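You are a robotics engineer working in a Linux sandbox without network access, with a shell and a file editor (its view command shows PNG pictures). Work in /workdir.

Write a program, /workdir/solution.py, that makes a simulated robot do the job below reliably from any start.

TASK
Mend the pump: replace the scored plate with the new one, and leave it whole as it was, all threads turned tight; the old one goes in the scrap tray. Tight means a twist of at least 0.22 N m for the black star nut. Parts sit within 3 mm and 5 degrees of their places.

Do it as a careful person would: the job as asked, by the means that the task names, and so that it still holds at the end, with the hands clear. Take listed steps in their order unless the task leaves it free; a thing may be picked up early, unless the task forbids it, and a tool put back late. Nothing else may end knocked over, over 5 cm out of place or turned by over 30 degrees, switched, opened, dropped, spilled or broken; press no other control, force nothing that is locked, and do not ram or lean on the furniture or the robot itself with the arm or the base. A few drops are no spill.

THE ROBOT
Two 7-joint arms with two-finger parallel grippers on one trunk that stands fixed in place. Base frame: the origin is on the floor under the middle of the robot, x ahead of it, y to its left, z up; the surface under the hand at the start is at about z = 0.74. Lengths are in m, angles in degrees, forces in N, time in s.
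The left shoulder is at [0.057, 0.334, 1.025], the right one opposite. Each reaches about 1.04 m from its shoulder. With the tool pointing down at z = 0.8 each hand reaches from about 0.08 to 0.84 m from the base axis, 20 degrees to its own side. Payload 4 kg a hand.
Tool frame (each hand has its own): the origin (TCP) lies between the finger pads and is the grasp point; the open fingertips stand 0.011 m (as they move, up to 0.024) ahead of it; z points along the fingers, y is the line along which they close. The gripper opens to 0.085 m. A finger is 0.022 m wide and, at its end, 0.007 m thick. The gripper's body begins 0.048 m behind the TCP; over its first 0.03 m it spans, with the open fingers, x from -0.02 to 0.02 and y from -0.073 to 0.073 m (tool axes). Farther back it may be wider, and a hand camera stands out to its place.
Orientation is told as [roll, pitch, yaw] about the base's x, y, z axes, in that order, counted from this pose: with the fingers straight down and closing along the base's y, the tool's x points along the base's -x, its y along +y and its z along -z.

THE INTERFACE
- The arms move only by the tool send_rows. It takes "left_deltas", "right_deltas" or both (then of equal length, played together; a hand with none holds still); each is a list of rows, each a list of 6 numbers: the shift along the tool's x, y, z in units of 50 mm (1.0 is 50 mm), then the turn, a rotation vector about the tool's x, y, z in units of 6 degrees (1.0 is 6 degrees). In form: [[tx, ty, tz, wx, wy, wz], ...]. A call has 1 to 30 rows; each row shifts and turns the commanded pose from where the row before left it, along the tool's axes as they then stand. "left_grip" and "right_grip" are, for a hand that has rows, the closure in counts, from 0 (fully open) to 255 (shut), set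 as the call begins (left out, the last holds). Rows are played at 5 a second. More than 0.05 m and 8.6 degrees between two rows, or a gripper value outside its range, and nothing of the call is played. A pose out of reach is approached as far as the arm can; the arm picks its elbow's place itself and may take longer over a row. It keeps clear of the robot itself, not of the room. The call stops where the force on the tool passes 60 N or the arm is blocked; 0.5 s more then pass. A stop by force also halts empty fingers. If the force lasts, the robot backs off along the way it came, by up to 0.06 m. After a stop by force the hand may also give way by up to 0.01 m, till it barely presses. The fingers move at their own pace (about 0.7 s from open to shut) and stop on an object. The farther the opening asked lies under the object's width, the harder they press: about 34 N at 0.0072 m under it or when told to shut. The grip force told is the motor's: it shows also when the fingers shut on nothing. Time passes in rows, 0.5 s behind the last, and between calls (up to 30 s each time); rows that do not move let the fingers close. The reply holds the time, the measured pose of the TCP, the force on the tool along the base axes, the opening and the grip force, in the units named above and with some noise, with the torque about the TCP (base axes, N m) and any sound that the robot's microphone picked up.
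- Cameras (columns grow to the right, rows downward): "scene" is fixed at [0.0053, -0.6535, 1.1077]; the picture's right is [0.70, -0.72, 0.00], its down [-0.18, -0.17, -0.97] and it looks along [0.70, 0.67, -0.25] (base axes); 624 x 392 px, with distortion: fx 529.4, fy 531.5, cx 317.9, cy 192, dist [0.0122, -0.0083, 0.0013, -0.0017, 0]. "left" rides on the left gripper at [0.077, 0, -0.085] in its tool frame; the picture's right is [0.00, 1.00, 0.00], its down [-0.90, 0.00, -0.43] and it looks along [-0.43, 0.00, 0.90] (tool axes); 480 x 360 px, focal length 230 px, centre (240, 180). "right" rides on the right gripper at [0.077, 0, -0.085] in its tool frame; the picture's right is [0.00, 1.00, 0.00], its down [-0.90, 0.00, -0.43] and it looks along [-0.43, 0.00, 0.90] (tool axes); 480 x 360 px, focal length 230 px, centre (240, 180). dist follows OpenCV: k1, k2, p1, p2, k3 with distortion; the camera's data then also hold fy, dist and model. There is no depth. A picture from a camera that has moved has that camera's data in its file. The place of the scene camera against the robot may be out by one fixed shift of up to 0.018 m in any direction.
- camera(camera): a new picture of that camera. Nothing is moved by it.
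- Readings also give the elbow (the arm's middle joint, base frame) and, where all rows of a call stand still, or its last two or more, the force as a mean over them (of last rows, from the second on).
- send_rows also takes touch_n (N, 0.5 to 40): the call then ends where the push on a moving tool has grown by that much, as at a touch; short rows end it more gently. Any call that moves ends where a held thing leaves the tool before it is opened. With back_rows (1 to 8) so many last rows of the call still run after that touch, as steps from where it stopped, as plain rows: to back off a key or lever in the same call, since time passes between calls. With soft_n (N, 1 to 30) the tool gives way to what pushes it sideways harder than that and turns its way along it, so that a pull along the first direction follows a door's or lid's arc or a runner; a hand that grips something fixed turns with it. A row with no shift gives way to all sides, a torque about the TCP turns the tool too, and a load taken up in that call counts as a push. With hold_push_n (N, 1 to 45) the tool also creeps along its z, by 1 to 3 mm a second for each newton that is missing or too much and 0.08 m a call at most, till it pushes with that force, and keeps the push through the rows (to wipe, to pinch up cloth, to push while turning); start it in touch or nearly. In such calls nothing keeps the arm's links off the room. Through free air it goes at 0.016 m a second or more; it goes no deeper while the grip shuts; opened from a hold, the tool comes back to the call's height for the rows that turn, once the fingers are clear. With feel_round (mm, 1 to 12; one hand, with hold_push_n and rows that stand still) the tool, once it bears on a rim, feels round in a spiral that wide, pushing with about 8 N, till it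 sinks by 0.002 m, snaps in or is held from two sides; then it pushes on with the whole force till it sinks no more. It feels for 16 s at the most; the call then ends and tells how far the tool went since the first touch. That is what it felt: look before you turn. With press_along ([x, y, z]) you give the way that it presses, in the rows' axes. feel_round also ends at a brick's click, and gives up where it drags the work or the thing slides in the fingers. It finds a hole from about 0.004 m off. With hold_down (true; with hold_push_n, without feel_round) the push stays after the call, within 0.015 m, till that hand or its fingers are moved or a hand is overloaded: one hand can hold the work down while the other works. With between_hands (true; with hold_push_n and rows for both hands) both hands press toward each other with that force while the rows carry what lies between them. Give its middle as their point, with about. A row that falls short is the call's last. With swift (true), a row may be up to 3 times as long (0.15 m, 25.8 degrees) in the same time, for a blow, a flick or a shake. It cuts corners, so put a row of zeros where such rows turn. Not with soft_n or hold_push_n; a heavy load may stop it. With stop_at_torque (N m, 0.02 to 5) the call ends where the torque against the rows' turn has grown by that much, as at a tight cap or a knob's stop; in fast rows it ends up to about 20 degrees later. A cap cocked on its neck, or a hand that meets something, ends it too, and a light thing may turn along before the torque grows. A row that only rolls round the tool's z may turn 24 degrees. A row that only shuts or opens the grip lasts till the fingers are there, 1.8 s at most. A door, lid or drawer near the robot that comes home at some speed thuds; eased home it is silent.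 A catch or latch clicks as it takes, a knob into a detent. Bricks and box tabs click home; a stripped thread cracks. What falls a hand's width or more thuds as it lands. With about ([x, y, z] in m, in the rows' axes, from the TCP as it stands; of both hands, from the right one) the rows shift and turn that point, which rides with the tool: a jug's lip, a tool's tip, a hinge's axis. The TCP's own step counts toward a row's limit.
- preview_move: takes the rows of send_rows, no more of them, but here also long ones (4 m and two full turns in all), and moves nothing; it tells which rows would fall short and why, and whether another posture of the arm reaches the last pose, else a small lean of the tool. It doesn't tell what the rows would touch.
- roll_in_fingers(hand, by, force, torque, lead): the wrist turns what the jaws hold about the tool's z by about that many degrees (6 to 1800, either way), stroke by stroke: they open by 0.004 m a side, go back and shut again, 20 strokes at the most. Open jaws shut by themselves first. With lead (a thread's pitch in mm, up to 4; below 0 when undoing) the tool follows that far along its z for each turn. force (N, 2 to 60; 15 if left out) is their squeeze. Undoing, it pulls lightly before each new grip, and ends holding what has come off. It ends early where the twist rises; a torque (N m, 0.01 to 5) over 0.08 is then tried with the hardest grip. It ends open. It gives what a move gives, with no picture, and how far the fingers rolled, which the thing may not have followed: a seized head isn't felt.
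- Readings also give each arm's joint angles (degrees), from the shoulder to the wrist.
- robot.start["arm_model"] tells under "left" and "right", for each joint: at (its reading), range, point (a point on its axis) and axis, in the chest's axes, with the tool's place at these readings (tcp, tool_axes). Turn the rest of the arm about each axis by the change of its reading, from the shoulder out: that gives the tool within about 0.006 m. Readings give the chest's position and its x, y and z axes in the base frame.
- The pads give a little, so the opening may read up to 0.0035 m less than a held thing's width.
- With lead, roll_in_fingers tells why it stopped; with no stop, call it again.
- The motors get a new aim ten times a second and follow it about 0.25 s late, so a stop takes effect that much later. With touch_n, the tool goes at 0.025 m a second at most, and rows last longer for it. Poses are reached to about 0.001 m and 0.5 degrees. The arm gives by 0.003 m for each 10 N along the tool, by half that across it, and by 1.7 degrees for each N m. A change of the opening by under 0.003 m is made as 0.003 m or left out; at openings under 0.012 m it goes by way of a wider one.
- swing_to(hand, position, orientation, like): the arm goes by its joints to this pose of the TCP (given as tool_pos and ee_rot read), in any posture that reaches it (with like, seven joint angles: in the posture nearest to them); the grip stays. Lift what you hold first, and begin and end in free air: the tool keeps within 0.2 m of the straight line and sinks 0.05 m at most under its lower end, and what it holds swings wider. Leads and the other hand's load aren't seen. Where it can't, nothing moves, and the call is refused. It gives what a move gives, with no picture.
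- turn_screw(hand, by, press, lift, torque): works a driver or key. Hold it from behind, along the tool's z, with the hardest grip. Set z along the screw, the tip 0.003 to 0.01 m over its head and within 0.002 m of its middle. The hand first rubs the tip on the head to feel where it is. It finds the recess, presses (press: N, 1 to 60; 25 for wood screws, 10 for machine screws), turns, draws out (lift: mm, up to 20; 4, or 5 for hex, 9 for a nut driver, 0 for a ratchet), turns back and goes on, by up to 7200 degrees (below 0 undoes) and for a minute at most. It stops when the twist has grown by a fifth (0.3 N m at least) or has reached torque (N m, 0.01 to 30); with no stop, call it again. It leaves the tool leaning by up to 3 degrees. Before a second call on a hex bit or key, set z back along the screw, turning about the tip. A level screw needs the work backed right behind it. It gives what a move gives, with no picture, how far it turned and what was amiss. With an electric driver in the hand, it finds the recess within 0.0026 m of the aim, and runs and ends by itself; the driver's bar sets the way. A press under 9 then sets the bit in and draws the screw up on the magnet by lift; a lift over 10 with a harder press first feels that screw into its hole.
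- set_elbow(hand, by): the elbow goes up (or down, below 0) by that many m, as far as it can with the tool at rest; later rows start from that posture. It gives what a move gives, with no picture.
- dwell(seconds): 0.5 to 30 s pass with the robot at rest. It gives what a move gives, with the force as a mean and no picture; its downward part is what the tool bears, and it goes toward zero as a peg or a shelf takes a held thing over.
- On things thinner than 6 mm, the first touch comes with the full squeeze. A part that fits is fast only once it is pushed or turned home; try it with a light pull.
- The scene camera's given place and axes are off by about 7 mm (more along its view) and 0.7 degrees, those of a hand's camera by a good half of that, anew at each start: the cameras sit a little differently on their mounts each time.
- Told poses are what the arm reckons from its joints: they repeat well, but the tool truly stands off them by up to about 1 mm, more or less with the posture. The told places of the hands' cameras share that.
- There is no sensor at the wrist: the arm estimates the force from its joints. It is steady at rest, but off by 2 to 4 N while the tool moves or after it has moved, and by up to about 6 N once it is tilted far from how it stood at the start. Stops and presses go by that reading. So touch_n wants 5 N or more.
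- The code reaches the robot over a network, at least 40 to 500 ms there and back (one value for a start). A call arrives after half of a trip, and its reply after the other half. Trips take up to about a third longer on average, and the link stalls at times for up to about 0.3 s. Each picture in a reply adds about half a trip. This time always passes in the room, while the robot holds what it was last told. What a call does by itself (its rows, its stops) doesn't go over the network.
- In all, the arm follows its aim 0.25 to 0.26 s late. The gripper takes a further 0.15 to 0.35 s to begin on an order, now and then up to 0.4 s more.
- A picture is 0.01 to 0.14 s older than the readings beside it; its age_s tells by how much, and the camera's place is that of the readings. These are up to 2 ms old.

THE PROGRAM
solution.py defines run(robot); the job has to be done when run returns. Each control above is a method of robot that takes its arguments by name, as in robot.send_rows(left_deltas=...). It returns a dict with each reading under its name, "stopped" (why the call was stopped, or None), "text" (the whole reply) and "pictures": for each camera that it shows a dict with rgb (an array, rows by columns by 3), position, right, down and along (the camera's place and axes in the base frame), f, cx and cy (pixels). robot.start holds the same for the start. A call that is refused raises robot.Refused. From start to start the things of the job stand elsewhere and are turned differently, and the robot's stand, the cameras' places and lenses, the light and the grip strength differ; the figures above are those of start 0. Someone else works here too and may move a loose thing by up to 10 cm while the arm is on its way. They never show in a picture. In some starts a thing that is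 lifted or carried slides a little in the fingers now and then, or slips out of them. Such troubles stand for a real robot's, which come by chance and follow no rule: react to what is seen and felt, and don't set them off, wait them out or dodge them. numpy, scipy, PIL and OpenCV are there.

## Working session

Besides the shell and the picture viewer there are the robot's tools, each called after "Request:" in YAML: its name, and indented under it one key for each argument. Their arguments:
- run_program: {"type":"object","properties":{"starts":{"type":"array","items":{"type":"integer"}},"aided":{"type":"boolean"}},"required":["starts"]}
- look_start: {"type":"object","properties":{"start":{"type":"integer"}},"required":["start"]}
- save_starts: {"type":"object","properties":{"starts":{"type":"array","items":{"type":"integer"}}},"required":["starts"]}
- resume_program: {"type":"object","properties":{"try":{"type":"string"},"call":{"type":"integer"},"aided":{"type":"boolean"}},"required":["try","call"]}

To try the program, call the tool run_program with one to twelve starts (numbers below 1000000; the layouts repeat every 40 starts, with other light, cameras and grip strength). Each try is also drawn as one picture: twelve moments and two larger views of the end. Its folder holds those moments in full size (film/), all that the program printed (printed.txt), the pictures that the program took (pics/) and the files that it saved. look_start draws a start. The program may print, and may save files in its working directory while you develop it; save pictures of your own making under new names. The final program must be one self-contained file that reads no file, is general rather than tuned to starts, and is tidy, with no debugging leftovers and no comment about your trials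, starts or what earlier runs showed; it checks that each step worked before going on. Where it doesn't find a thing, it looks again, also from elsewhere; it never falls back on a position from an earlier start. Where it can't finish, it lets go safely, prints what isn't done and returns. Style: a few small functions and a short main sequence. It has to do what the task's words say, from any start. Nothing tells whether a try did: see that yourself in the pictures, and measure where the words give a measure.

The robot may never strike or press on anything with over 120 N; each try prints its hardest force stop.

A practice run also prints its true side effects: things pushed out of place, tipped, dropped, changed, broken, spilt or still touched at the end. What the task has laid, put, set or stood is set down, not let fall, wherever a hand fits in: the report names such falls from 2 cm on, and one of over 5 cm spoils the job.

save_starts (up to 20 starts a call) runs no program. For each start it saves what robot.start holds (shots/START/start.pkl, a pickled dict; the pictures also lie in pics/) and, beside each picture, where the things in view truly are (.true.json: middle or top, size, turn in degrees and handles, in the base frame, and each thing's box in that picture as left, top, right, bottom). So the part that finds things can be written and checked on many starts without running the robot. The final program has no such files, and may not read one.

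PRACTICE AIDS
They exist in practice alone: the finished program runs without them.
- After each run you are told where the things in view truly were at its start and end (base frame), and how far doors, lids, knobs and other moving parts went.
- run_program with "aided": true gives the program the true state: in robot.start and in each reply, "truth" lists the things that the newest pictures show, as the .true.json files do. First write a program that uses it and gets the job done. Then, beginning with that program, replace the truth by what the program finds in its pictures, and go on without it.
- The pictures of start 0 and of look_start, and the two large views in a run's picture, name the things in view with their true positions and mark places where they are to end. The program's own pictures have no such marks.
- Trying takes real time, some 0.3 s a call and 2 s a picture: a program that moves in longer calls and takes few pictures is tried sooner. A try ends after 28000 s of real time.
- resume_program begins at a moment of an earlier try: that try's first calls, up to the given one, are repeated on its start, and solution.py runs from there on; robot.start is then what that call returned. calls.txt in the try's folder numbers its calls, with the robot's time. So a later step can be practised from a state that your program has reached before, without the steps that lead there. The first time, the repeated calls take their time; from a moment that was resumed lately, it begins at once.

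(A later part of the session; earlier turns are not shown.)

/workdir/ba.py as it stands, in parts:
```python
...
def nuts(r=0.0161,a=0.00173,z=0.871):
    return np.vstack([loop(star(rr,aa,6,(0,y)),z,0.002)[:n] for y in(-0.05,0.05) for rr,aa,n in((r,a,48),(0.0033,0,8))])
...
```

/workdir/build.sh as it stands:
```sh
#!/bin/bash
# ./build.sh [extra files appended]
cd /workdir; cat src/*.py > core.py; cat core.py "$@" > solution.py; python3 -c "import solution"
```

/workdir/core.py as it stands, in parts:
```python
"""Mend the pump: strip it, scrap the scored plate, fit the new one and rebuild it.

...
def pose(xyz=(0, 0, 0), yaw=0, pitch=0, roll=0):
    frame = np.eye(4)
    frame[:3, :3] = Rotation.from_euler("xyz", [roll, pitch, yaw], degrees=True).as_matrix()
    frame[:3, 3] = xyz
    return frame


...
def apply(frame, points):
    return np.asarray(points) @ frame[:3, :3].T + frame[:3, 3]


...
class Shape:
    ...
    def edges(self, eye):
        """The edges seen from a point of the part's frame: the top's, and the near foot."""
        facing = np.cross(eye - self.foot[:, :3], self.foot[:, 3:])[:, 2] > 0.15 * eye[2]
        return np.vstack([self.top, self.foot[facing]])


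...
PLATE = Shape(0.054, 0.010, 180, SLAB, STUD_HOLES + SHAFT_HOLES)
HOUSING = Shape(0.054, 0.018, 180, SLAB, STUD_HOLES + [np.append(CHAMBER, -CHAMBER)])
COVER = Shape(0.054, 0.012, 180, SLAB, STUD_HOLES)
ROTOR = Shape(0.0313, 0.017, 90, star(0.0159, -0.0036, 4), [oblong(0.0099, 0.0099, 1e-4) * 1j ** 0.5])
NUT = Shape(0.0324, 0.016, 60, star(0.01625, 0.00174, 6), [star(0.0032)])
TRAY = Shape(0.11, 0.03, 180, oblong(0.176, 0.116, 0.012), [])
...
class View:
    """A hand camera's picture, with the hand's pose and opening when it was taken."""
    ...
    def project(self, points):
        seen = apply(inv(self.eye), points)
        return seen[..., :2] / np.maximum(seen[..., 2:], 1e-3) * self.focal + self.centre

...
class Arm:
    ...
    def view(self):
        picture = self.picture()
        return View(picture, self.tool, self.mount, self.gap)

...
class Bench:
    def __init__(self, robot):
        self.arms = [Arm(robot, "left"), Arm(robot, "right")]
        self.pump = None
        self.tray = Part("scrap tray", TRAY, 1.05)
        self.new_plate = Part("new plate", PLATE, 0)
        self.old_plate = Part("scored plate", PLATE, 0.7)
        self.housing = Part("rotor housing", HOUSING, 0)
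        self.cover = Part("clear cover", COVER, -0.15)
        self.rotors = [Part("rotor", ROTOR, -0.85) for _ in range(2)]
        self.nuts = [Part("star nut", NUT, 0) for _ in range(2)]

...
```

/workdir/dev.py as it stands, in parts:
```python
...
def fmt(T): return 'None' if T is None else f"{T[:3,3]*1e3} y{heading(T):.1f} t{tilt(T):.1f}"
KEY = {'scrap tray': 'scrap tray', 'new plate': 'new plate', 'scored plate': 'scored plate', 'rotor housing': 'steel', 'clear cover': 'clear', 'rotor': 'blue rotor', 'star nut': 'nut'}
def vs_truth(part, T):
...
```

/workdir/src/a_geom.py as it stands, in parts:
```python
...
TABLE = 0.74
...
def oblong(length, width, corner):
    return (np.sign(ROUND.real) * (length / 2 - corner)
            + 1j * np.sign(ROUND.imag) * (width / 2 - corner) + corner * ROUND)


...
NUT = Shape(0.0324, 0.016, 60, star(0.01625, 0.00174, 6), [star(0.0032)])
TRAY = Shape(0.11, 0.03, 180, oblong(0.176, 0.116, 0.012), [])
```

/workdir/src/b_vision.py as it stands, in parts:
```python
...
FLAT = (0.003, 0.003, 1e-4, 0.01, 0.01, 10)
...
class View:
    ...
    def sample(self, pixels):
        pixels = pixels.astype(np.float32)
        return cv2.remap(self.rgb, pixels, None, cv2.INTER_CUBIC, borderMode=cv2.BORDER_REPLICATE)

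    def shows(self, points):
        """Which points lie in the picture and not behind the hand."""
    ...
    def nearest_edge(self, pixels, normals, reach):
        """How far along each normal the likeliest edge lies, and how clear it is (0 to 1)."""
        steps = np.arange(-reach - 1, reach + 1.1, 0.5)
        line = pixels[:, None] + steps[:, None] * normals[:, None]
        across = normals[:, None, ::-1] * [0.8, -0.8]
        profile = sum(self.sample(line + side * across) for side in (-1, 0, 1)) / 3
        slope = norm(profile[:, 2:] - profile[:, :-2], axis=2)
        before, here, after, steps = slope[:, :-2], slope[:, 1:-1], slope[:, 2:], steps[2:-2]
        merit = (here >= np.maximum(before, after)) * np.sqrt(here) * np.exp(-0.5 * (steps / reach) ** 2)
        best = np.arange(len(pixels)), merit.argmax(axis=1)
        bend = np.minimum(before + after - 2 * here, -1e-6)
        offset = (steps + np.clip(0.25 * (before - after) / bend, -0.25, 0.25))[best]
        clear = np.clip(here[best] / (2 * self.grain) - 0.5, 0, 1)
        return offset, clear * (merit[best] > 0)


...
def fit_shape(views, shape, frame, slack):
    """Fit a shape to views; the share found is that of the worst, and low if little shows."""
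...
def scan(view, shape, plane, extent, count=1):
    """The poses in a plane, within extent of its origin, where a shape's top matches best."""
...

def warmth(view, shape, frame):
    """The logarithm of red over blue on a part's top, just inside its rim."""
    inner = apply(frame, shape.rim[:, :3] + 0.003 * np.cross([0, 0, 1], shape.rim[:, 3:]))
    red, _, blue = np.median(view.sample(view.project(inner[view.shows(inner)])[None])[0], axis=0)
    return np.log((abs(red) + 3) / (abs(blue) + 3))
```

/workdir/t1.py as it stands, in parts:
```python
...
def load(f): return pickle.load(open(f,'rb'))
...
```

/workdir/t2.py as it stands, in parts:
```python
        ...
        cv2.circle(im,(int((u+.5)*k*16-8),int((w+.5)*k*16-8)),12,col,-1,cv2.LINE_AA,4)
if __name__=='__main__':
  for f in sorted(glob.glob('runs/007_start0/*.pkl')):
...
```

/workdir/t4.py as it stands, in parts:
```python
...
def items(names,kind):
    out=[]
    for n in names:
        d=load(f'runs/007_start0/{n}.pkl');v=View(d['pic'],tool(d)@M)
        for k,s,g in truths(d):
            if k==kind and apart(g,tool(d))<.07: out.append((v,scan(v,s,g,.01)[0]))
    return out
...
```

```bash
cd /workdir; cat > dv.py <<'E'
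from core import *
import pickle,glob,time,sys
np.set_printoptions(suppress=True,precision=2,linewidth=200)
def lv(run,n):
    d=pickle.load(open(f'runs/{run}/v{n:03d}.pkl' if isinstance(n,int) else n,'rb'))
    v=View(dict(rgb=d['rgb'],f=d['f'],cx=240,cy=180),d['tool'],d['mount'],d['gap']);v.d=d;v.n=n;return v
KEY={'scrap tray':TRAY,'new plate':PLATE,'scored plate':PLATE,'steel rotor housing':HOUSING,'clear pump cover':COVER,'blue rotor':ROTOR,'black star nut':NUT}
def truths(v):
    for t in v.d['truth'] or []:
        if t['name'] in KEY:
            s=KEY[t['name']];yield t['name'],s,pose(np.array(t['centre'])+[0,0,s.height/2],t['yaw']+45*(s is ROTOR)),t
def im(v,k=2): return cv2.resize(v.d['rgb'],None,fx=k,fy=k,interpolation=cv2.INTER_CUBIC)
def dots(v,P,img,k=2,col=(255,0,0)):
    for u,w in v.project(P):
        if abs(u)<2e3 and abs(w)<2e3: cv2.circle(img,(int((u+.5)*k*16-8),int((w+.5)*k*16-8)),10,col,-1,cv2.LINE_AA,4)
    return img
def draw(v,s,f,img,k=2,col=(255,0,0)): return dots(v,apply(f,s.edges((inv(f)@v.eye)[:3,3])[:,:3]),img,k,col)
def save(f,img): cv2.imwrite(f,np.ascontiguousarray(img[...,::-1]))
def sheet(f,ims,cols):
    ims=list(ims)+[ims[0]*0]*(-len(ims)%cols)
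    save(f,np.vstack([np.hstack(ims[i:i+cols]) for i in range(0,len(ims),cols)]))
def show(run,ns,cols=4,k=1,f='v/a.png'):
    ims=[]
    for n in ns:
        i=im(lv(*n) if isinstance(n,tuple) else lv(run,n),k);cv2.putText(i,str(n),(4,14),0,.5,(255,255,0),1);ims.append(i)
    sheet(f,ims,cols)
if __name__=='__main__': show(sys.argv[1],[int(x) for x in sys.argv[2:]],min(4,len(sys.argv)-2),1 if len(sys.argv)>4 else 2)
E
python3 - <<'E'
from dv import *
ims=[]
for r,n in (('010_start0',1),('010_start0',2),('010_start4',3),('010_start1',37)):
    v=lv(r,n);i=im(v,3)
    for nm,s,g,t in truths(v):
        if s is TRAY: draw(v,s,g,i,3,(0,255,255));u,w=np.clip((v.project(g[:3,3])*3).astype(int),[250,200],[1190,880]);ims.append(i[w-200:w+200,u-250:u+250])
a=np.hstack(ims)
b=np.hstack([cv2.resize(im(lv(r,n),1),(500,375)) for r,n in (('010_start0',1),('010_start0',7),('010_start1',7),('010_start1',45))])
save('v/a.png',np.vstack([a,b[:,:a.shape[1]]]))
E
```

```text
(no output)
```

View /workdir/v/a.png

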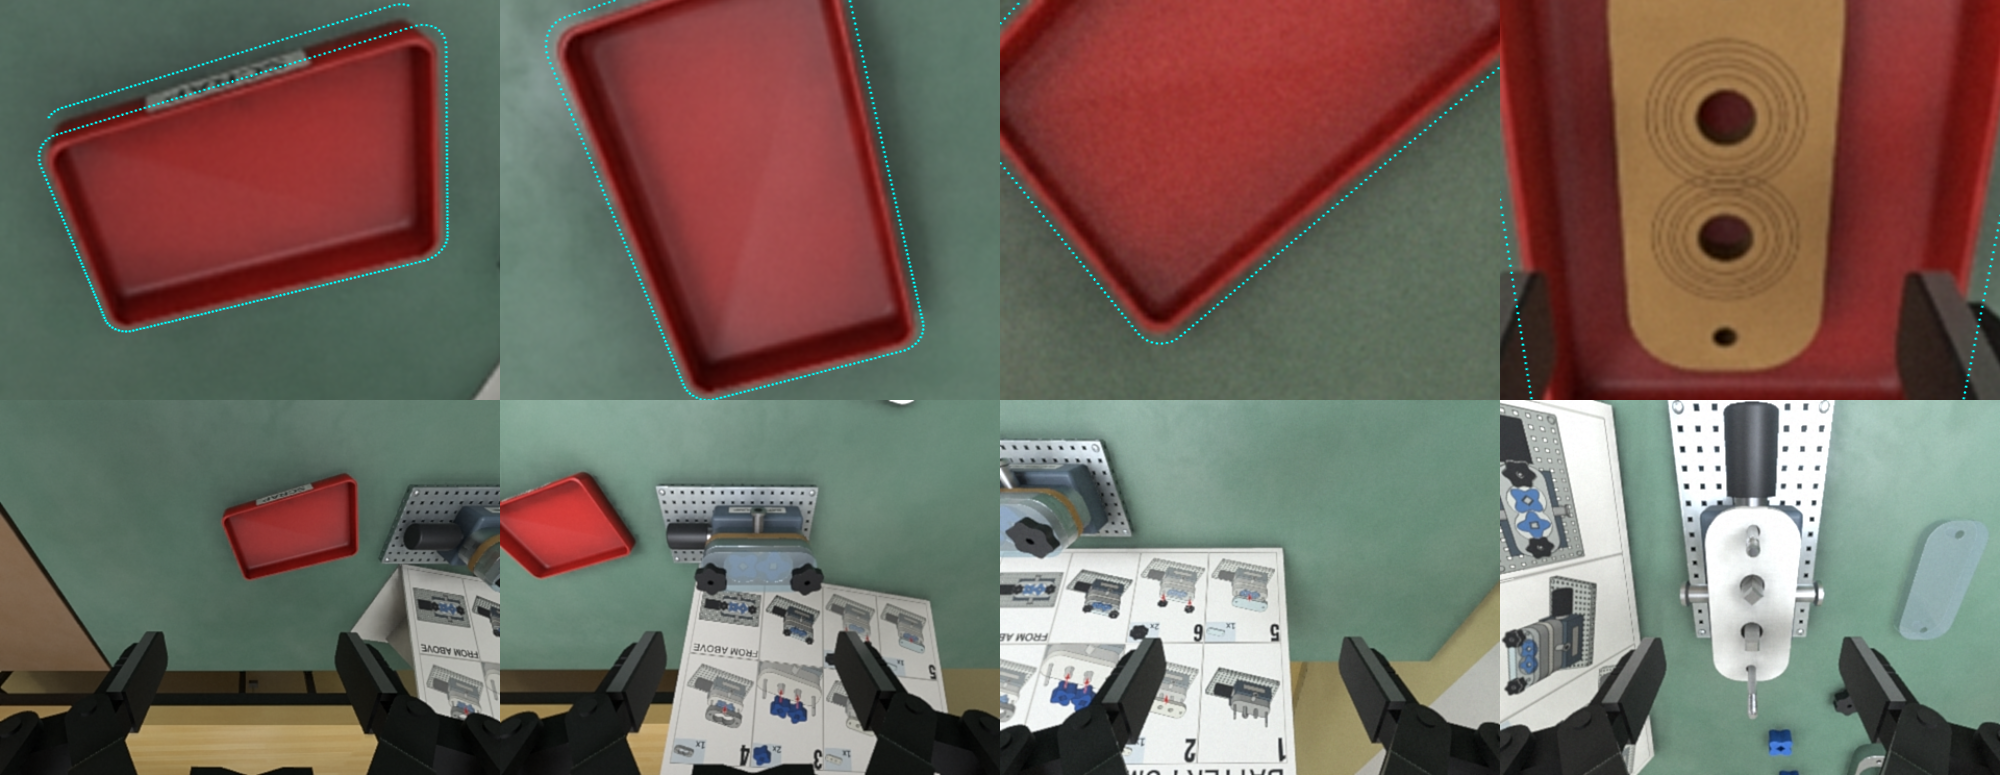

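```bash
cd /workdir; python3 - <<'E'
def sub(f,a,b):
    s=open(f).read();assert a in s,(f,a);open(f,'w').write(s.replace(a,b))
sub('src/a_geom.py','oblong(0.176, 0.116, 0.012)','oblong(0.17, 0.11, 0.009)')
sub('src/b_vision.py','''        profile = sum(self.sample(line + side * across) for side in (-1, 0, 1)) / 3
        slope = norm(profile[:, 2:] - profile[:, :-2], axis=2)
''','''        left, middle, right = (self.sample(line + side * across) for side in (-1, 0, 1))
        profile = (left + middle + right) / 3
        rise = profile[:, 2:] - profile[:, :-2]
        slope = norm(rise, axis=2)
        askew = abs((rise * (right - left)[:, 1:-1]).sum(axis=2)) / (1.6 * slope ** 2 + 1e-6)
        slope_ok = askew[:, 1:-1] < 0.5
''')
sub('src/b_vision.py','merit = (here >= np.maximum(before, after)) * np.sqrt','merit = slope_ok * (here >= np.maximum(before, after)) * np.sqrt')
sub('src/b_vision.py','def warmth(','''def on_table(view, shape, frame):
    """The share of a ring round a part that has the table's green."""
    outward = np.cross(shape.rim[:, 3:], [0, 0, 1])
    ring = apply(frame, shape.foot[:, :3] + (0.004 + shape.height) * outward)
    red, green, blue = view.sample(view.project(ring)[None])[0].T
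    return np.mean((red + blue < 1.88 * green) & view.shows(ring))


def warmth(''')
E
./build.sh; cat > ev1.py <<'E'
from dv import *
b=Bench(type('R',(),dict(start={}))())
P={'scrap tray':b.tray,'new plate':b.new_plate,'scored plate':b.old_plate,'steel rotor housing':b.housing,'clear pump cover':b.cover,'blue rotor':b.rotors[0],'black star nut':b.nuts[0]}
def cands(v,part,top):
    plane = pose((*apply(v.eye, (0, -0.03, 0.3))[:2], top))
    for g in scan(v,part.shape,plane,0.3,8):
        f,sh=fit_shape([v],part.shape,g,FLAT)
        if sh>0.25: yield f,sh,warmth(v,part.shape,f),on_table(v,part.shape,f)
if __name__=='__main__':
  for r,ns in (('010_start0',(1,2,7,9,10)),('010_start4',(4,5)),('010_start1',(7,8,40,73))):
    for n in ns:
        v=lv(r,n)
        for nm,part in P.items():
            for f,sh,w,g in cands(v,part,TABLE+part.shape.height):
                if abs(w-part.warmth)>.45: continue
                hit=[k for k,s,T,t in truths(v) if norm((T-f)[:3,3])<.012]
                if hit or sh>.45 or g>.3: print(r,n,nm,'TRUE' if nm in hit else 'false '+str(hit),f[:2,3],'sh%.2f w%.2f g%.2f'%(sh,w,g))
E
time python3 ev1.py
```

```text
010_start0 1 scrap tray TRUE [ 0.69 -0.21] sh0.35 w1.22 g1.00
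010_start0 1 new plate false [] [ 0.66 -0.  ] sh0.45 w-0.19 g0.54
010_start0 1 new plate false [] [ 0.86 -0.02] sh0.30 w0.03 g0.40
010_start0 1 new plate false [] [ 0.66 -0.09] sh0.36 w-0.11 g0.46
010_start0 1 clear pump cover false [] [ 0.72 -0.01] sh0.34 w-0.15 g0.41
010_start0 1 clear pump cover false [] [ 0.86 -0.02] sh0.34 w0.04 g0.41
010_start0 1 clear pump cover false [] [ 0.66 -0.  ] sh0.49 w-0.20 g0.56
010_start0 1 clear pump cover false [] [ 0.69 -0.04] sh0.42 w-0.11 g0.65
010_start0 1 black star nut false [] [ 0.64 -0.05] sh0.31 w-0.12 g0.71
010_start0 1 black star nut false [] [ 0.69 -0.04] sh0.26 w-0.10 g0.49
010_start0 1 black star nut false [] [ 0.73 -0.04] sh0.25 w-0.06 g0.60
010_start0 2 scrap tray TRUE [ 0.69 -0.2 ] sh0.58 w1.37 g1.00
010_start0 2 new plate false [] [ 0.65 -0.1 ] sh0.26 w0.04 g0.51
010_start0 2 scored plate false [] [ 0.71 -0.27] sh0.26 w0.96 g0.65
010_start0 2 scored plate false [] [ 0.68 -0.15] sh0.35 w1.06 g0.66
010_start0 2 scored plate false [] [ 0.71 -0.18] sh0.29 w0.70 g0.49
010_start0 2 steel rotor housing false [] [ 0.65 -0.1 ] sh0.28 w0.07 g0.46
010_start0 2 clear pump cover false [] [ 0.65 -0.1 ] sh0.25 w-0.03 g0.46
010_start0 2 clear pump cover false [] [ 0.61 -0.25] sh0.29 w-0.11 g0.60
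010_start0 2 black star nut false [] [ 0.61 -0.19] sh0.26 w-0.05 g0.53
010_start0 7 scrap tray TRUE [ 0.69 -0.2 ] sh0.68 w1.12 g0.67
010_start0 7 new plate false [] [0.66 0.  ] sh0.30 w-0.17 g0.56
010_start0 7 new plate false [] [0.68 0.07] sh0.36 w0.21 g0.36
010_start0 7 new plate false [] [0.76 0.07] sh0.33 w-0.20 g0.38
010_start0 7 new plate false [] [ 0.83 -0.01] sh0.34 w-0.00 g0.36
010_start0 7 scored plate false [] [ 0.68 -0.14] sh0.35 w0.69 g0.65
010_start0 7 steel rotor housing false [] [0.65 0.  ] sh0.38 w-0.17 g0.56
010_start0 7 steel rotor housing false [] [0.68 0.07] sh0.41 w0.29 g0.74
010_start0 7 clear pump cover false [] [0.68 0.07] sh0.47 w0.23 g0.70
010_start0 7 clear pump cover false [] [0.66 0.  ] sh0.31 w-0.17 g0.55
010_start0 7 clear pump cover false [] [ 0.83 -0.01] sh0.40 w0.00 g0.35
010_start0 7 black star nut false [] [0.75 0.15] sh0.31 w-0.15 g0.49
010_start0 9 new plate TRUE [0.51 0.18] sh0.90 w-0.00 g1.00
010_start0 9 new plate false [] [0.69 0.12] sh0.37 w-0.05 g0.66
010_start0 9 new plate false [] [0.83 0.25] sh0.42 w0.04 g0.39
010_start0 9 new plate false [] [0.81 0.14] sh0.30 w0.00 g0.39
010_start0 9 steel rotor housing false ['new plate'] [0.52 0.18] sh0.49 w-0.00 g1.00
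010_start0 9 steel rotor housing false [] [0.81 0.14] sh0.30 w0.02 g0.41
010_start0 9 steel rotor housing false [] [0.7  0.12] sh0.31 w-0.05 g0.68
010_start0 9 clear pump cover false ['new plate'] [0.51 0.18] sh0.74 w-0.00 g1.00
010_start0 9 clear pump cover false [] [0.81 0.14] sh0.40 w0.02 g0.39
010_start0 9 clear pump cover false [] [0.69 0.12] sh0.45 w-0.04 g0.67
010_start0 9 clear pump cover false [] [0.86 0.22] sh0.47 w0.03 g0.18
010_start0 9 black star nut false [] [0.65 0.14] sh0.33 w-0.00 g0.55
010_start0 9 black star nut false [] [0.81 0.17] sh0.29 w0.03 g0.33
010_start0 10 new plate false [] [0.69 0.14] sh0.31 w-0.09 g0.79
010_start0 10 new plate false [] [0.68 0.04] sh0.25 w0.15 g0.55
010_start0 10 new plate false [] [0.74 0.03] sh0.38 w-0.11 g0.36
010_start0 10 new plate false [] [0.81 0.12] sh0.36 w0.02 g0.38
010_start0 10 new plate false [] [0.85 0.35] sh0.38 w0.04 g0.52
010_start0 10 steel rotor housing false [] [0.69 0.13] sh0.36 w-0.10 g0.81
010_start0 10 steel rotor housing false [] [0.68 0.07] sh0.39 w0.18 g0.76
010_start0 10 steel rotor housing false [] [0.87 0.34] sh0.33 w0.04 g0.34
010_start0 10 clear pump cover false [] [0.69 0.13] sh0.46 w-0.09 g0.79
010_start0 10 clear pump cover false [] [1.   0.11] sh0.49 w0.03 g0.00
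010_start0 10 clear pump cover false [] [0.81 0.12] sh0.48 w0.02 g0.35
010_start0 10 clear pump cover false [] [0.68 0.04] sh0.31 w0.29 g0.69
010_start0 10 clear pump cover false [] [0.85 0.35] sh0.48 w0.04 g0.53
010_start0 10 clear pump cover false [] [0.83 0.24] sh0.54 w0.03 g0.42
010_start0 10 black star nut false [] [0.74 0.03] sh0.36 w-0.27 g0.31
010_start0 10 black star nut false [] [0.65 0.08] sh0.26 w-0.08 g0.35
010_start4 4 new plate TRUE [0.64 0.17] sh0.89 w0.01 g1.00
010_start4 4 new plate false [] [0.69 0.02] sh0.54 w-0.03 g0.79
010_start4 4 new plate false [] [ 0.84 -0.  ] sh0.35 w0.04 g0.49
010_start4 4 new plate false [] [0.78 0.02] sh0.35 w-0.05 g0.52
010_start4 4 new plate false [] [ 0.79 -0.03] sh0.36 w-0.05 g0.42
010_start4 4 new plate false [] [0.66 0.12] sh0.30 w0.01 g0.87
010_start4 4 new plate false [] [0.9  0.07] sh0.29 w0.08 g0.48
010_start4 4 new plate false [] [ 0.68 -0.03] sh0.28 w0.01 g0.45
010_start4 4 steel rotor housing false ['new plate'] [0.64 0.17] sh0.52 w0.02 g1.00
010_start4 4 steel rotor housing false [] [0.69 0.02] sh0.40 w0.00 g0.81
010_start4 4 steel rotor housing false [] [0.83 0.02] sh0.38 w0.04 g0.57
010_start4 4 steel rotor housing false [] [ 0.78 -0.02] sh0.29 w-0.03 g0.44
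010_start4 4 clear pump cover false ['new plate'] [0.64 0.17] sh0.92 w0.01 g1.00
010_start4 4 clear pump cover false [] [0.69 0.02] sh0.61 w-0.02 g0.81
010_start4 4 clear pump cover false [] [0.84 0.02] sh0.49 w0.05 g0.56
010_start4 4 clear pump cover false [] [0.78 0.02] sh0.36 w-0.05 g0.55
010_start4 4 clear pump cover false [] [ 0.78 -0.03] sh0.40 w-0.04 g0.46
010_start4 4 clear pump cover false [] [0.66 0.12] sh0.35 w0.01 g0.88
010_start4 4 clear pump cover false [] [ 0.66 -0.01] sh0.64 w-0.14 g0.66
010_start4 4 clear pump cover false [] [0.89 0.07] sh0.35 w0.10 g0.51
010_start4 4 black star nut false [] [0.64 0.04] sh0.34 w-0.08 g0.82
010_start4 4 black star nut false [] [0.83 0.04] sh0.37 w0.06 g0.53
010_start4 4 black star nut false [] [0.62 0.21] sh0.38 w0.02 g0.69
010_start4 5 new plate TRUE [0.64 0.17] sh0.98 w0.02 g1.00
010_start4 5 new plate false [] [ 0.66 -0.1 ] sh0.34 w-0.04 g0.54
010_start4 5 new plate false [] [ 0.68 -0.04] sh0.37 w0.29 g0.38
010_start4 5 new plate false [] [ 0.99 -0.1 ] sh0.48 w0.06 g0.09
010_start4 5 new plate false [] [ 0.7  -0.11] sh0.46 w-0.11 g0.24
010_start4 5 new plate false [] [1.   0.11] sh0.37 w0.01 g0.61
010_start4 5 scored plate false [] [ 0.68 -0.04] sh0.37 w0.29 g0.38
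010_start4 5 steel rotor housing false ['new plate'] [0.64 0.16] sh0.51 w0.02 g1.00
010_start4 5 steel rotor housing false [] [ 0.67 -0.01] sh0.36 w0.10 g0.72
010_start4 5 steel rotor housing false [] [ 0.65 -0.1 ] sh0.31 w-0.11 g0.57
010_start4 5 clear pump cover false ['new plate'] [0.64 0.17] sh0.98 w0.02 g1.00
010_start4 5 clear pump cover false [] [ 0.68 -0.04] sh0.45 w0.29 g0.67
010_start4 5 clear pump cover false [] [ 0.66 -0.1 ] sh0.45 w-0.01 g0.53
010_start4 5 clear pump cover false [] [ 1.  -0.1] sh0.51 w0.06 g0.08
010_start4 5 clear pump cover false [] [0.92 0.02] sh0.46 w0.05 g0.00
010_start4 5 clear pump cover false [] [1.   0.11] sh0.40 w0.02 g0.61
010_start4 5 clear pump cover false [] [ 0.7  -0.11] sh0.49 w-0.11 g0.28
010_start4 5 clear pump cover false [] [ 0.96 -0.09] sh0.54 w0.05 g0.05
010_start1 7 new plate false [] [0.64 0.08] sh0.45 w-0.18 g0.81
010_start1 7 new plate false [] [0.75 0.25] sh0.49 w0.01 g0.51
010_start1 7 new plate false [] [0.75 0.14] sh0.52 w0.01 g0.38
010_start1 7 new plate false [] [0.75 0.07] sh0.32 w0.01 g0.34
010_start1 7 new plate false [] [0.95 0.37] sh0.30 w-0.06 g0.61
010_start1 7 steel rotor housing false [] [0.64 0.08] sh0.38 w-0.15 g0.83
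010_start1 7 steel rotor housing false [] [0.74 0.26] sh0.29 w0.00 g0.54
010_start1 7 steel rotor housing false [] [0.74 0.16] sh0.31 w0.01 g0.41
010_start1 7 steel rotor housing false [] [0.6  0.04] sh0.25 w-0.11 g0.69
010_start1 7 clear pump cover false [] [0.64 0.08] sh0.47 w-0.17 g0.81
010_start1 7 clear pump cover false [] [0.75 0.26] sh0.55 w0.01 g0.52
010_start1 7 clear pump cover false [] [0.61 0.04] sh0.46 w-0.09 g0.72
010_start1 7 clear pump cover false [] [0.74 0.14] sh0.51 w0.01 g0.40
010_start1 7 black star nut false [] [0.59 0.09] sh0.27 w-0.10 g0.69
010_start1 7 black star nut false [] [0.62 0.07] sh0.34 w-0.23 g0.38
010_start1 7 black star nut false [] [0.68 0.09] sh0.32 w-0.05 g0.65
010_start1 8 scrap tray TRUE [ 0.7  -0.23] sh0.63 w1.01 g0.47
010_start1 8 new plate false [] [ 0.61 -0.05] sh0.30 w-0.09 g0.61
010_start1 8 new plate false [] [ 0.82 -0.08] sh0.48 w-0.04 g0.07
010_start1 8 new plate false [] [0.75 0.16] sh0.42 w0.02 g0.38
010_start1 8 new plate false [] [0.61 0.02] sh0.29 w-0.09 g0.62
010_start1 8 scored plate false [] [ 0.72 -0.21] sh0.34 w1.12 g0.47
010_start1 8 steel rotor housing false [] [ 0.6  -0.04] sh0.28 w-0.14 g0.72
010_start1 8 steel rotor housing false [] [0.61 0.04] sh0.31 w-0.09 g0.60
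010_start1 8 steel rotor housing false [] [0.74 0.16] sh0.34 w0.02 g0.38
010_start1 8 clear pump cover false [] [ 0.61 -0.05] sh0.37 w-0.07 g0.51
010_start1 8 clear pump cover false [] [0.61 0.01] sh0.43 w-0.07 g0.43
010_start1 8 clear pump cover false [] [0.74 0.16] sh0.54 w0.02 g0.37
010_start1 8 clear pump cover false [] [ 0.88 -0.05] sh0.46 w0.01 g0.00
010_start1 8 black star nut false [] [0.91 0.14] sh0.57 w-0.10 g0.00
010_start1 8 black star nut false [] [0.6  0.09] sh0.26 w-0.07 g0.64
010_start1 40 new plate TRUE [0.46 0.15] sh0.62 w0.00 g0.76
010_start1 40 new plate false [] [0.64 0.08] sh0.41 w-0.12 g0.59
010_start1 40 new plate false [] [0.8  0.27] sh0.31 w0.02 g0.47
010_start1 40 new plate false [] [0.73 0.12] sh0.27 w-0.10 g0.39
010_start1 40 steel rotor housing false ['new plate'] [0.46 0.15] sh0.53 w-0.00 g0.74
010_start1 40 steel rotor housing false [] [0.73 0.11] sh0.36 w-0.10 g0.36
010_start1 40 steel rotor housing false [] [0.64 0.08] sh0.35 w-0.11 g0.58
010_start1 40 steel rotor housing TRUE [0.46 0.36] sh0.60 w0.01 g0.46
010_start1 40 steel rotor housing false [] [0.79 0.17] sh0.46 w0.01 g0.41
010_start1 40 steel rotor housing false [] [0.8  0.25] sh0.42 w0.01 g0.45
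010_start1 40 clear pump cover false ['new plate'] [0.46 0.15] sh0.68 w-0.00 g0.76
010_start1 40 clear pump cover false [] [0.64 0.08] sh0.51 w-0.12 g0.59
010_start1 40 clear pump cover false [] [0.73 0.11] sh0.41 w-0.11 g0.38
010_start1 40 clear pump cover false [] [0.81 0.27] sh0.32 w0.02 g0.44
010_start1 40 blue rotor TRUE [0.6  0.28] sh0.95 w-1.06 g1.00
010_start1 40 blue rotor TRUE [0.58 0.38] sh0.95 w-1.07 g0.85
010_start1 40 blue rotor false [] [0.59 0.37] sh0.38 w-1.20 g0.86
010_start1 40 blue rotor TRUE [0.6  0.27] sh0.48 w-1.20 g0.92
010_start1 40 blue rotor false [] [0.58 0.36] sh0.26 w-0.50 g0.63
010_start1 40 black star nut TRUE [0.52 0.2 ] sh0.63 w-0.06 g0.84
010_start1 40 black star nut TRUE [0.4 0.2] sh0.63 w-0.08 g0.49
010_start1 40 black star nut false [] [0.41 0.19] sh0.27 w-0.11 g0.40
010_start1 73 new plate false [] [0.64 0.01] sh0.60 w-0.20 g0.06
010_start1 73 new plate false [] [ 0.74 -0.02] sh0.46 w-0.21 g0.37
010_start1 73 new plate false [] [0.61 0.04] sh0.53 w-0.09 g0.53
010_start1 73 new plate false [] [0.79 0.17] sh0.35 w0.01 g0.42
010_start1 73 new plate false [] [ 0.61 -0.05] sh0.53 w-0.07 g0.51
010_start1 73 new plate false [] [0.74 0.05] sh0.37 w-0.20 g0.44
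010_start1 73 new plate false [] [0.73 0.14] sh0.29 w-0.09 g0.52
010_start1 73 steel rotor housing false [] [0.65 0.01] sh0.49 w-0.21 g0.37
010_start1 73 steel rotor housing false [] [0.6  0.02] sh0.41 w-0.27 g0.53
010_start1 73 steel rotor housing false [] [0.78 0.17] sh0.41 w0.01 g0.46
010_start1 73 steel rotor housing false [] [ 0.6  -0.04] sh0.36 w-0.12 g0.54
010_start1 73 steel rotor housing false [] [0.71 0.04] sh0.26 w-0.18 g0.39
010_start1 73 steel rotor housing false [] [0.72 0.12] sh0.30 w-0.10 g0.49
010_start1 73 clear pump cover false [] [0.64 0.01] sh0.52 w-0.22 g0.06
010_start1 73 clear pump cover false [] [0.74 0.  ] sh0.50 w-0.22 g0.50
010_start1 73 clear pump cover false [] [0.6  0.04] sh0.36 w-0.10 g0.64
010_start1 73 clear pump cover false [] [ 0.6  -0.05] sh0.37 w-0.11 g0.61
010_start1 73 clear pump cover false [] [0.79 0.17] sh0.49 w0.01 g0.43
010_start1 73 clear pump cover false [] [0.73 0.14] sh0.33 w-0.09 g0.51
010_start1 73 clear pump cover false [] [0.74 0.05] sh0.41 w-0.21 g0.44
010_start1 73 black star nut TRUE [0.45 0.23] sh0.72 w-0.06 g1.00
010_start1 73 black star nut false [] [0.68 0.09] sh0.33 w-0.03 g0.65
010_start1 73 black star nut false [] [0.59 0.05] sh0.31 w-0.12 g0.51
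010_start1 73 black star nut false [] [0.72 0.03] sh0.29 w-0.29 g0.33
010_start1 73 black star nut false [] [ 0.59 -0.01] sh0.40 w-0.13 g0.49
010_start1 73 black star nut false [] [0.79 0.19] sh0.26 w0.01 g0.40
real	1m35.825s
user	1m32.301s
sys	0m3.907s
```

```bash
cd /workdir && cat src/a_geom.py src/b_vision.py src/c_hand.py
```

```text
"""Mend the pump: strip it, scrap the scored plate, fit the new one and rebuild it.

Poses are 4x4 matrices in the base frame. A part's frame lies in the middle of its
top face, with x along its length and y the line along which it is gripped.
Lengths are in m, angles in degrees.
"""
from dataclasses import dataclass
from itertools import combinations, product

import cv2
import numpy as np
from numpy.linalg import inv, norm
from scipy.spatial.transform import Rotation

TABLE = 0.74


# ---------------------------------------------------------------- geometry

def pose(xyz=(0, 0, 0), yaw=0, pitch=0, roll=0):
    frame = np.eye(4)
    frame[:3, :3] = Rotation.from_euler("xyz", [roll, pitch, yaw], degrees=True).as_matrix()
    frame[:3, 3] = xyz
    return frame


def twist(shift, rotvec):
    frame = pose(shift)
    frame[:3, :3] = Rotation.from_rotvec(rotvec).as_matrix()
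    return frame


def apply(frame, points):
    return np.asarray(points) @ frame[:3, :3].T + frame[:3, 3]


def raised(frame, height):
    return pose((0, 0, height)) @ frame


def heading(frame):
    return np.degrees(np.arctan2(frame[1, 0], frame[0, 0]))


def tilt(frame):
    return np.degrees(np.arccos(min(1, abs(frame[2, 2]))))


def apart(a, b):
    return norm(a[:2, 3] - b[:2, 3])


def wrap(angle, period=360):
    return (angle + period / 2) % period - period / 2


DOWN = pose(pitch=180)


# ---------------------------------------------------------------- shapes of the things

ROUND = np.exp(1j * np.linspace(0, 2 * np.pi, 360, endpoint=False) + 1e-3j)


def star(radius, wave=0, lobes=0, at=0):
    return at + ROUND * (radius + wave * (ROUND ** lobes).real)


def oblong(length, width, corner):
    return (np.sign(ROUND.real) * (length / 2 - corner)
            + 1j * np.sign(ROUND.imag) * (width / 2 - corner) + corner * ROUND)


def edge(corners, spacing=0.002):
    """Evenly spaced points of a closed outline, each with its direction: rows of six."""
    ring = np.append(corners, corners[0])
    way = np.append(0, np.cumsum(abs(np.diff(ring))))
    count = max(12, int(way[-1] / spacing))
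    marks = (np.arange(count) + 0.5) * way[-1] / count
    at = np.interp(marks, way, ring)
    along = np.interp(marks + 1e-4, way, ring) - at
    along /= abs(along)
    return np.c_[at.real, at.imag, 0 * marks, along.real, along.imag, 0 * marks]


@dataclass(eq=False)
class Shape:
    width: float   # between the jaws
    height: float
    period: float  # the turn after which it looks the same
    outline: np.ndarray
    holes: list

    def __post_init__(self):
        self.rim = edge(self.outline)
        self.foot = self.rim - [0, 0, self.height, 0, 0, 0]
        self.top = np.vstack([self.rim] + [edge(hole) for hole in self.holes])
        self.radius = abs(self.outline).max()

    def edges(self, eye):
        """The edges seen from a point of the part's frame: the top's, and the near foot."""
        facing = np.cross(eye - self.foot[:, :3], self.foot[:, 3:])[:, 2] > 0.15 * eye[2]
        return np.vstack([self.top, self.foot[facing]])


SLAB = oblong(0.1236, 0.0536, 0.02)
STUD_HOLES = [star(0.0036, at=x) for x in (-0.05, 0.05)]
SHAFT_HOLES = [star(0.0074, at=x) for x in (-0.017, 0.017)]
CHAMBER = np.array([p for p in np.roll(star(0.0216, at=0.017), 180) if p.real > 0])
PLATE = Shape(0.054, 0.010, 180, SLAB, STUD_HOLES + SHAFT_HOLES)
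HOUSING = Shape(0.054, 0.018, 180, SLAB, STUD_HOLES + [np.append(CHAMBER, -CHAMBER)])
COVER = Shape(0.054, 0.012, 180, SLAB, STUD_HOLES)
ROTOR = Shape(0.0313, 0.017, 90, star(0.0159, -0.0036, 4), [oblong(0.0099, 0.0099, 1e-4) * 1j ** 0.5])
NUT = Shape(0.0324, 0.016, 60, star(0.01625, 0.00174, 6), [star(0.0032)])
TRAY = Shape(0.11, 0.03, 180, oblong(0.17, 0.11, 0.009), [])


# ---------------------------------------------------------------- vision

FIXED = (1e-6, 1e-6, 1e-6, 1e-4, 1e-4, 1e-4)
FLAT = (0.003, 0.003, 1e-4, 0.01, 0.01, 10)
LEVEL = (0.003, 0.003, 0.002, 0.01, 0.01, 10)
FREE = (0.003, 0.003, 0.003, 5, 5, 10)


class View:
    """A hand camera's picture, with the hand's pose and opening when it was taken."""

    def __init__(self, picture, tool, mount, gap):
        self.rgb = np.asarray(picture["rgb"], np.float32)
        self.focal, self.centre = picture["f"], np.array([picture["cx"], picture["cy"]])
        self.tool, self.eye, self.gap = tool, tool @ mount, gap
        smooth = cv2.blur(self.rgb, (1, 2))
        self.grain = max(2.0, np.median(norm(np.diff(smooth, axis=1), axis=2)))

    def project(self, points):
        seen = apply(inv(self.eye), points)
        return seen[..., :2] / np.maximum(seen[..., 2:], 1e-3) * self.focal + self.centre

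    def sample(self, pixels):
        pixels = pixels.astype(np.float32)
        return cv2.remap(self.rgb, pixels, None, cv2.INTER_CUBIC, borderMode=cv2.BORDER_REPLICATE)

    def shows(self, points):
        """Which points lie in the picture and not behind the hand."""
        shown = (abs(self.project(points) - self.centre) < self.centre - 4).all(axis=-1)
        lens, local = apply(inv(self.tool), self.eye[:3, 3]), apply(inv(self.tool), points)
        for side in (0.0095, -0.0105):
            share = (lens[0] - side) / np.maximum(lens[0] - local[..., 0], 1e-6)
            _, y, z = np.moveaxis(lens + (local - lens) * share[..., None], -1, 0)
            hand = (z < -0.042) | (z < fingertip(self.gap) + 0.001) & (abs(y) > self.gap / 2 - 0.001)
            shown &= (share > 0.999) | ~hand
        return shown

    def nearest_edge(self, pixels, normals, reach):
        """How far along each normal the likeliest edge lies, and how clear it is (0 to 1)."""
        steps = np.arange(-reach - 1, reach + 1.1, 0.5)
        line = pixels[:, None] + steps[:, None] * normals[:, None]
        across = normals[:, None, ::-1] * [0.8, -0.8]
        left, middle, right = (self.sample(line + side * across) for side in (-1, 0, 1))
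        profile = (left + middle + right) / 3
        rise = profile[:, 2:] - profile[:, :-2]
        slope = norm(rise, axis=2)
        askew = abs((rise * (right - left)[:, 1:-1]).sum(axis=2)) / (1.6 * slope ** 2 + 1e-6)
        slope_ok = askew[:, 1:-1] < 0.5
        before, here, after, steps = slope[:, :-2], slope[:, 1:-1], slope[:, 2:], steps[2:-2]
        merit = slope_ok * (here >= np.maximum(before, after)) * np.sqrt(here) * np.exp(-0.5 * (steps / reach) ** 2)
        best = np.arange(len(pixels)), merit.argmax(axis=1)
        bend = np.minimum(before + after - 2 * here, -1e-6)
        offset = (steps + np.clip(0.25 * (before - after) / bend, -0.25, 0.25))[best]
        clear = np.clip(here[best] / (2 * self.grain) - 0.5, 0, 1)
        return offset, clear * (merit[best] > 0)


def edge_errors(view, edges, frame, reach):
    """Pixel errors of a model's edges, their weights, and their slopes by the model's pose."""
    points = edges[:, :3]
    pixels = view.project(apply(frame, points))
    flow = np.stack([view.project(apply(frame, points + step)) - pixels for step in 1e-5 * np.eye(3)], 2) / 1e-5
    along = np.einsum("nij,nj->ni", flow, edges[:, 3:])
    normals = along[:, ::-1] * [1, -1] / (norm(along, axis=1, keepdims=True) + 1e-9)
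    by_shift = np.einsum("ni,nij->nj", normals, flow)
    return (*view.nearest_edge(pixels, normals, reach), np.c_[by_shift, np.cross(points, by_shift)])


def fit_edges(sights, frame, slack, reaches=(4, 3, 2, 1.5, 1.5)):
    """Move a model till its edges lie on those of the pictures.

    sights pairs each view with the model's edges; slack tells how freely the pose may
    shift and turn. Gives the pose and the share of the edges that were found.
    """
    stiffness = np.diag(1 / np.square([*slack[:3], *np.radians(slack[3:])]))
    total = np.zeros(6)
    for reach in reaches:
        errors, clear, slopes = map(np.concatenate, zip(*(edge_errors(*s, frame, reach) for s in sights)))
        step = np.zeros(6)
        for _ in range(5):
            weights = clear / (1 + ((errors - slopes @ step) / (reach / 4)) ** 2)
            weighted = slopes.T * weights
            step = np.linalg.solve(weighted @ slopes + stiffness, weighted @ errors - stiffness @ total)
        frame, total = frame @ twist(step[:3], step[3:]), total + step
    return frame, np.mean(clear * (abs(errors - slopes @ step) < 0.7))


def fit_shape(views, shape, frame, slack):
    """Fit a shape to views; the share found is that of the worst, and low if little shows."""
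    sights, shown = [], []
    for view in views:
        edges = shape.edges((inv(frame) @ view.eye)[:3, 3])
        keep = view.shows(apply(frame, edges[:, :3]))
        if keep.mean() < 0.3:
            return frame, 0
        sights.append((view, edges[keep]))
        shown.append(min(1, keep.mean() / 0.6))
    frame, _ = fit_edges(sights, frame, slack)
    return frame, min(fit_edges([sight], frame, FIXED, [1.5])[1] * part for sight, part in zip(sights, shown))


def scan(view, shape, plane, extent, count=1):
    """The poses in a plane, within extent of its origin, where a shape's top matches best."""
    cell = max(0.001, extent / 200)
    pad, half = int(shape.radius / cell) + 2, int(extent / cell)
    ticks = np.arange(-half - pad, half + pad + 1) * cell
    grid = apply(plane, np.dstack([*np.meshgrid(ticks, ticks), np.zeros((len(ticks),) * 2)]))
    flat = cv2.GaussianBlur(view.sample(view.project(grid)), (0, 0), 0.7)
    slant = ((np.gradient(flat, axis=1) + 1j * np.gradient(flat, axis=0)) ** 2).sum(axis=2)
    slant *= view.shows(grid) / (abs(slant) + view.grain ** 2)
    slant = cv2.GaussianBlur(np.dstack([slant.real, slant.imag]).astype(np.float32), (0, 0), 0.8)
    turns = np.linspace(0, shape.period, int(np.radians(shape.period) * pad / 2.5), endpoint=False)
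    points, normals = shape.top[:, :2] @ [1, 1j] / cell, shape.top[:, 3:5] @ [1j, -1]
    scores = []
    for spin in np.exp(1j * np.radians(turns)):
        at, doubled = np.round(points * spin) + pad * (1 + 1j), (normals * spin) ** 2
        stencil = np.zeros((2 * pad + 1, 2 * pad + 1, 2), np.float32)
        stencil[at.imag.astype(int), at.real.astype(int)] = np.c_[doubled.real, doubled.imag]
        scores.append(cv2.matchTemplate(slant, stencil, cv2.TM_CCORR))
    best, turn = np.max(scores, axis=0), turns[np.argmax(scores, axis=0)]
    found = []
    for _ in range(count):
        column, row = cv2.minMaxLoc(best)[3]
        found.append(plane @ pose(((column - half) * cell, (row - half) * cell, 0), turn[row, column]))
        cv2.circle(best, (column, row), int(0.7 * pad), -1e9, -1)
    return found


def on_table(view, shape, frame):
    """The share of a ring round a part that has the table's green."""
    outward = np.cross(shape.rim[:, 3:], [0, 0, 1])
    ring = apply(frame, shape.foot[:, :3] + (0.004 + shape.height) * outward)
    red, green, blue = view.sample(view.project(ring)[None])[0].T
    return np.mean((red + blue < 1.88 * green) & view.shows(ring))


def warmth(view, shape, frame):
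    """The logarithm of red over blue on a part's top, just inside its rim."""
    inner = apply(frame, shape.rim[:, :3] + 0.003 * np.cross([0, 0, 1], shape.rim[:, 3:]))
    red, _, blue = np.median(view.sample(view.project(inner[view.shows(inner)])[None])[0], axis=0)
    return np.log((abs(red) + 3) / (abs(blue) + 3))


# ---------------------------------------------------------------- the hand's own shape

MOUNT = pose((0.077, 0, -0.085), pitch=-25.39) @ pose(yaw=90)


def fingertip(gap):
    """How far the fingertips stand ahead of the tool's origin at an opening."""
    swing = 0.635 - (0.0853 - gap) / 0.1144
    return 0.0101 + 0.0572 * (np.sqrt(1 - swing ** 2) - 0.773)


def pad_edges(gap):
    """The edges of both finger pads that the hand's camera sees against the table."""
    near, far, thick, long = 0.0093, -0.0102, 0.0075, 0.0371
    lines = [((near, 0.002, 0), (near, 0.005, 0), 4), ((0.0055, 0, 0), (-0.0065, 0, 0), 6),
             ((far, 0, -0.005), (far, 0, 0.003 - long), 16), ((near, thick, -0.002), (near, thick, -0.008), 5),
             ((far, 0.0008, -long), (far, 0.0025, -long), 2)]
    edges = np.vstack([np.c_[np.linspace(a, b, n), np.tile(np.subtract(b, a), (n, 1))] for a, b, n in lines])
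    edges += [0, gap / 2 - 0.0001, fingertip(gap), 0, 0, 0]
    return np.vstack([edges, edges * [1, -1, 1, 1, -1, 1]])


def hand_points(gap):
    """Points on the outside of the hand, in the tool's frame: fingers, body and camera."""
    half, tip = gap / 2, fingertip(gap)
    profile = [(0.011, half, tip), (0.011, half + 0.0075, tip), (0.011, half + 0.008, tip - 0.01),
               (0.012, half + 0.018, tip - 0.025), (0.02, half + 0.026, tip - 0.04),
               (0.02, 0.073, -0.048), (0.02, 0.073, -0.078), (0.04, 0.04, -0.09), (0.05, 0.05, -0.16)]
    points = [(x * a, y * b, z) for x, y, z in profile for a in (-1, 0, 1) for b in (-1, 1)]
    return np.array(points + list(product((0.05, 0.1), (-0.025, 0.025), (-0.07, -0.12))))


def fit_mount(shots):
    """The camera's true pose on the hand, from pictures of the fingers at known openings."""
    sights = [(View(picture, pose(), MOUNT, gap), pad_edges(gap)) for picture, gap in shots]
    ticks = np.linspace(-0.012, 0.012, 9)
    fits = [fit_edges(sights, pose((0, y, z)), (0.01, 0.01, 0.01, 2, 2, 2), (6, 4, 3, 2, 1.5, 1.5))
            for y, z in product(ticks, ticks)]
    fingers, share = max(fits, key=lambda fit: fit[1])
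    return inv(fingers) @ MOUNT, share
```

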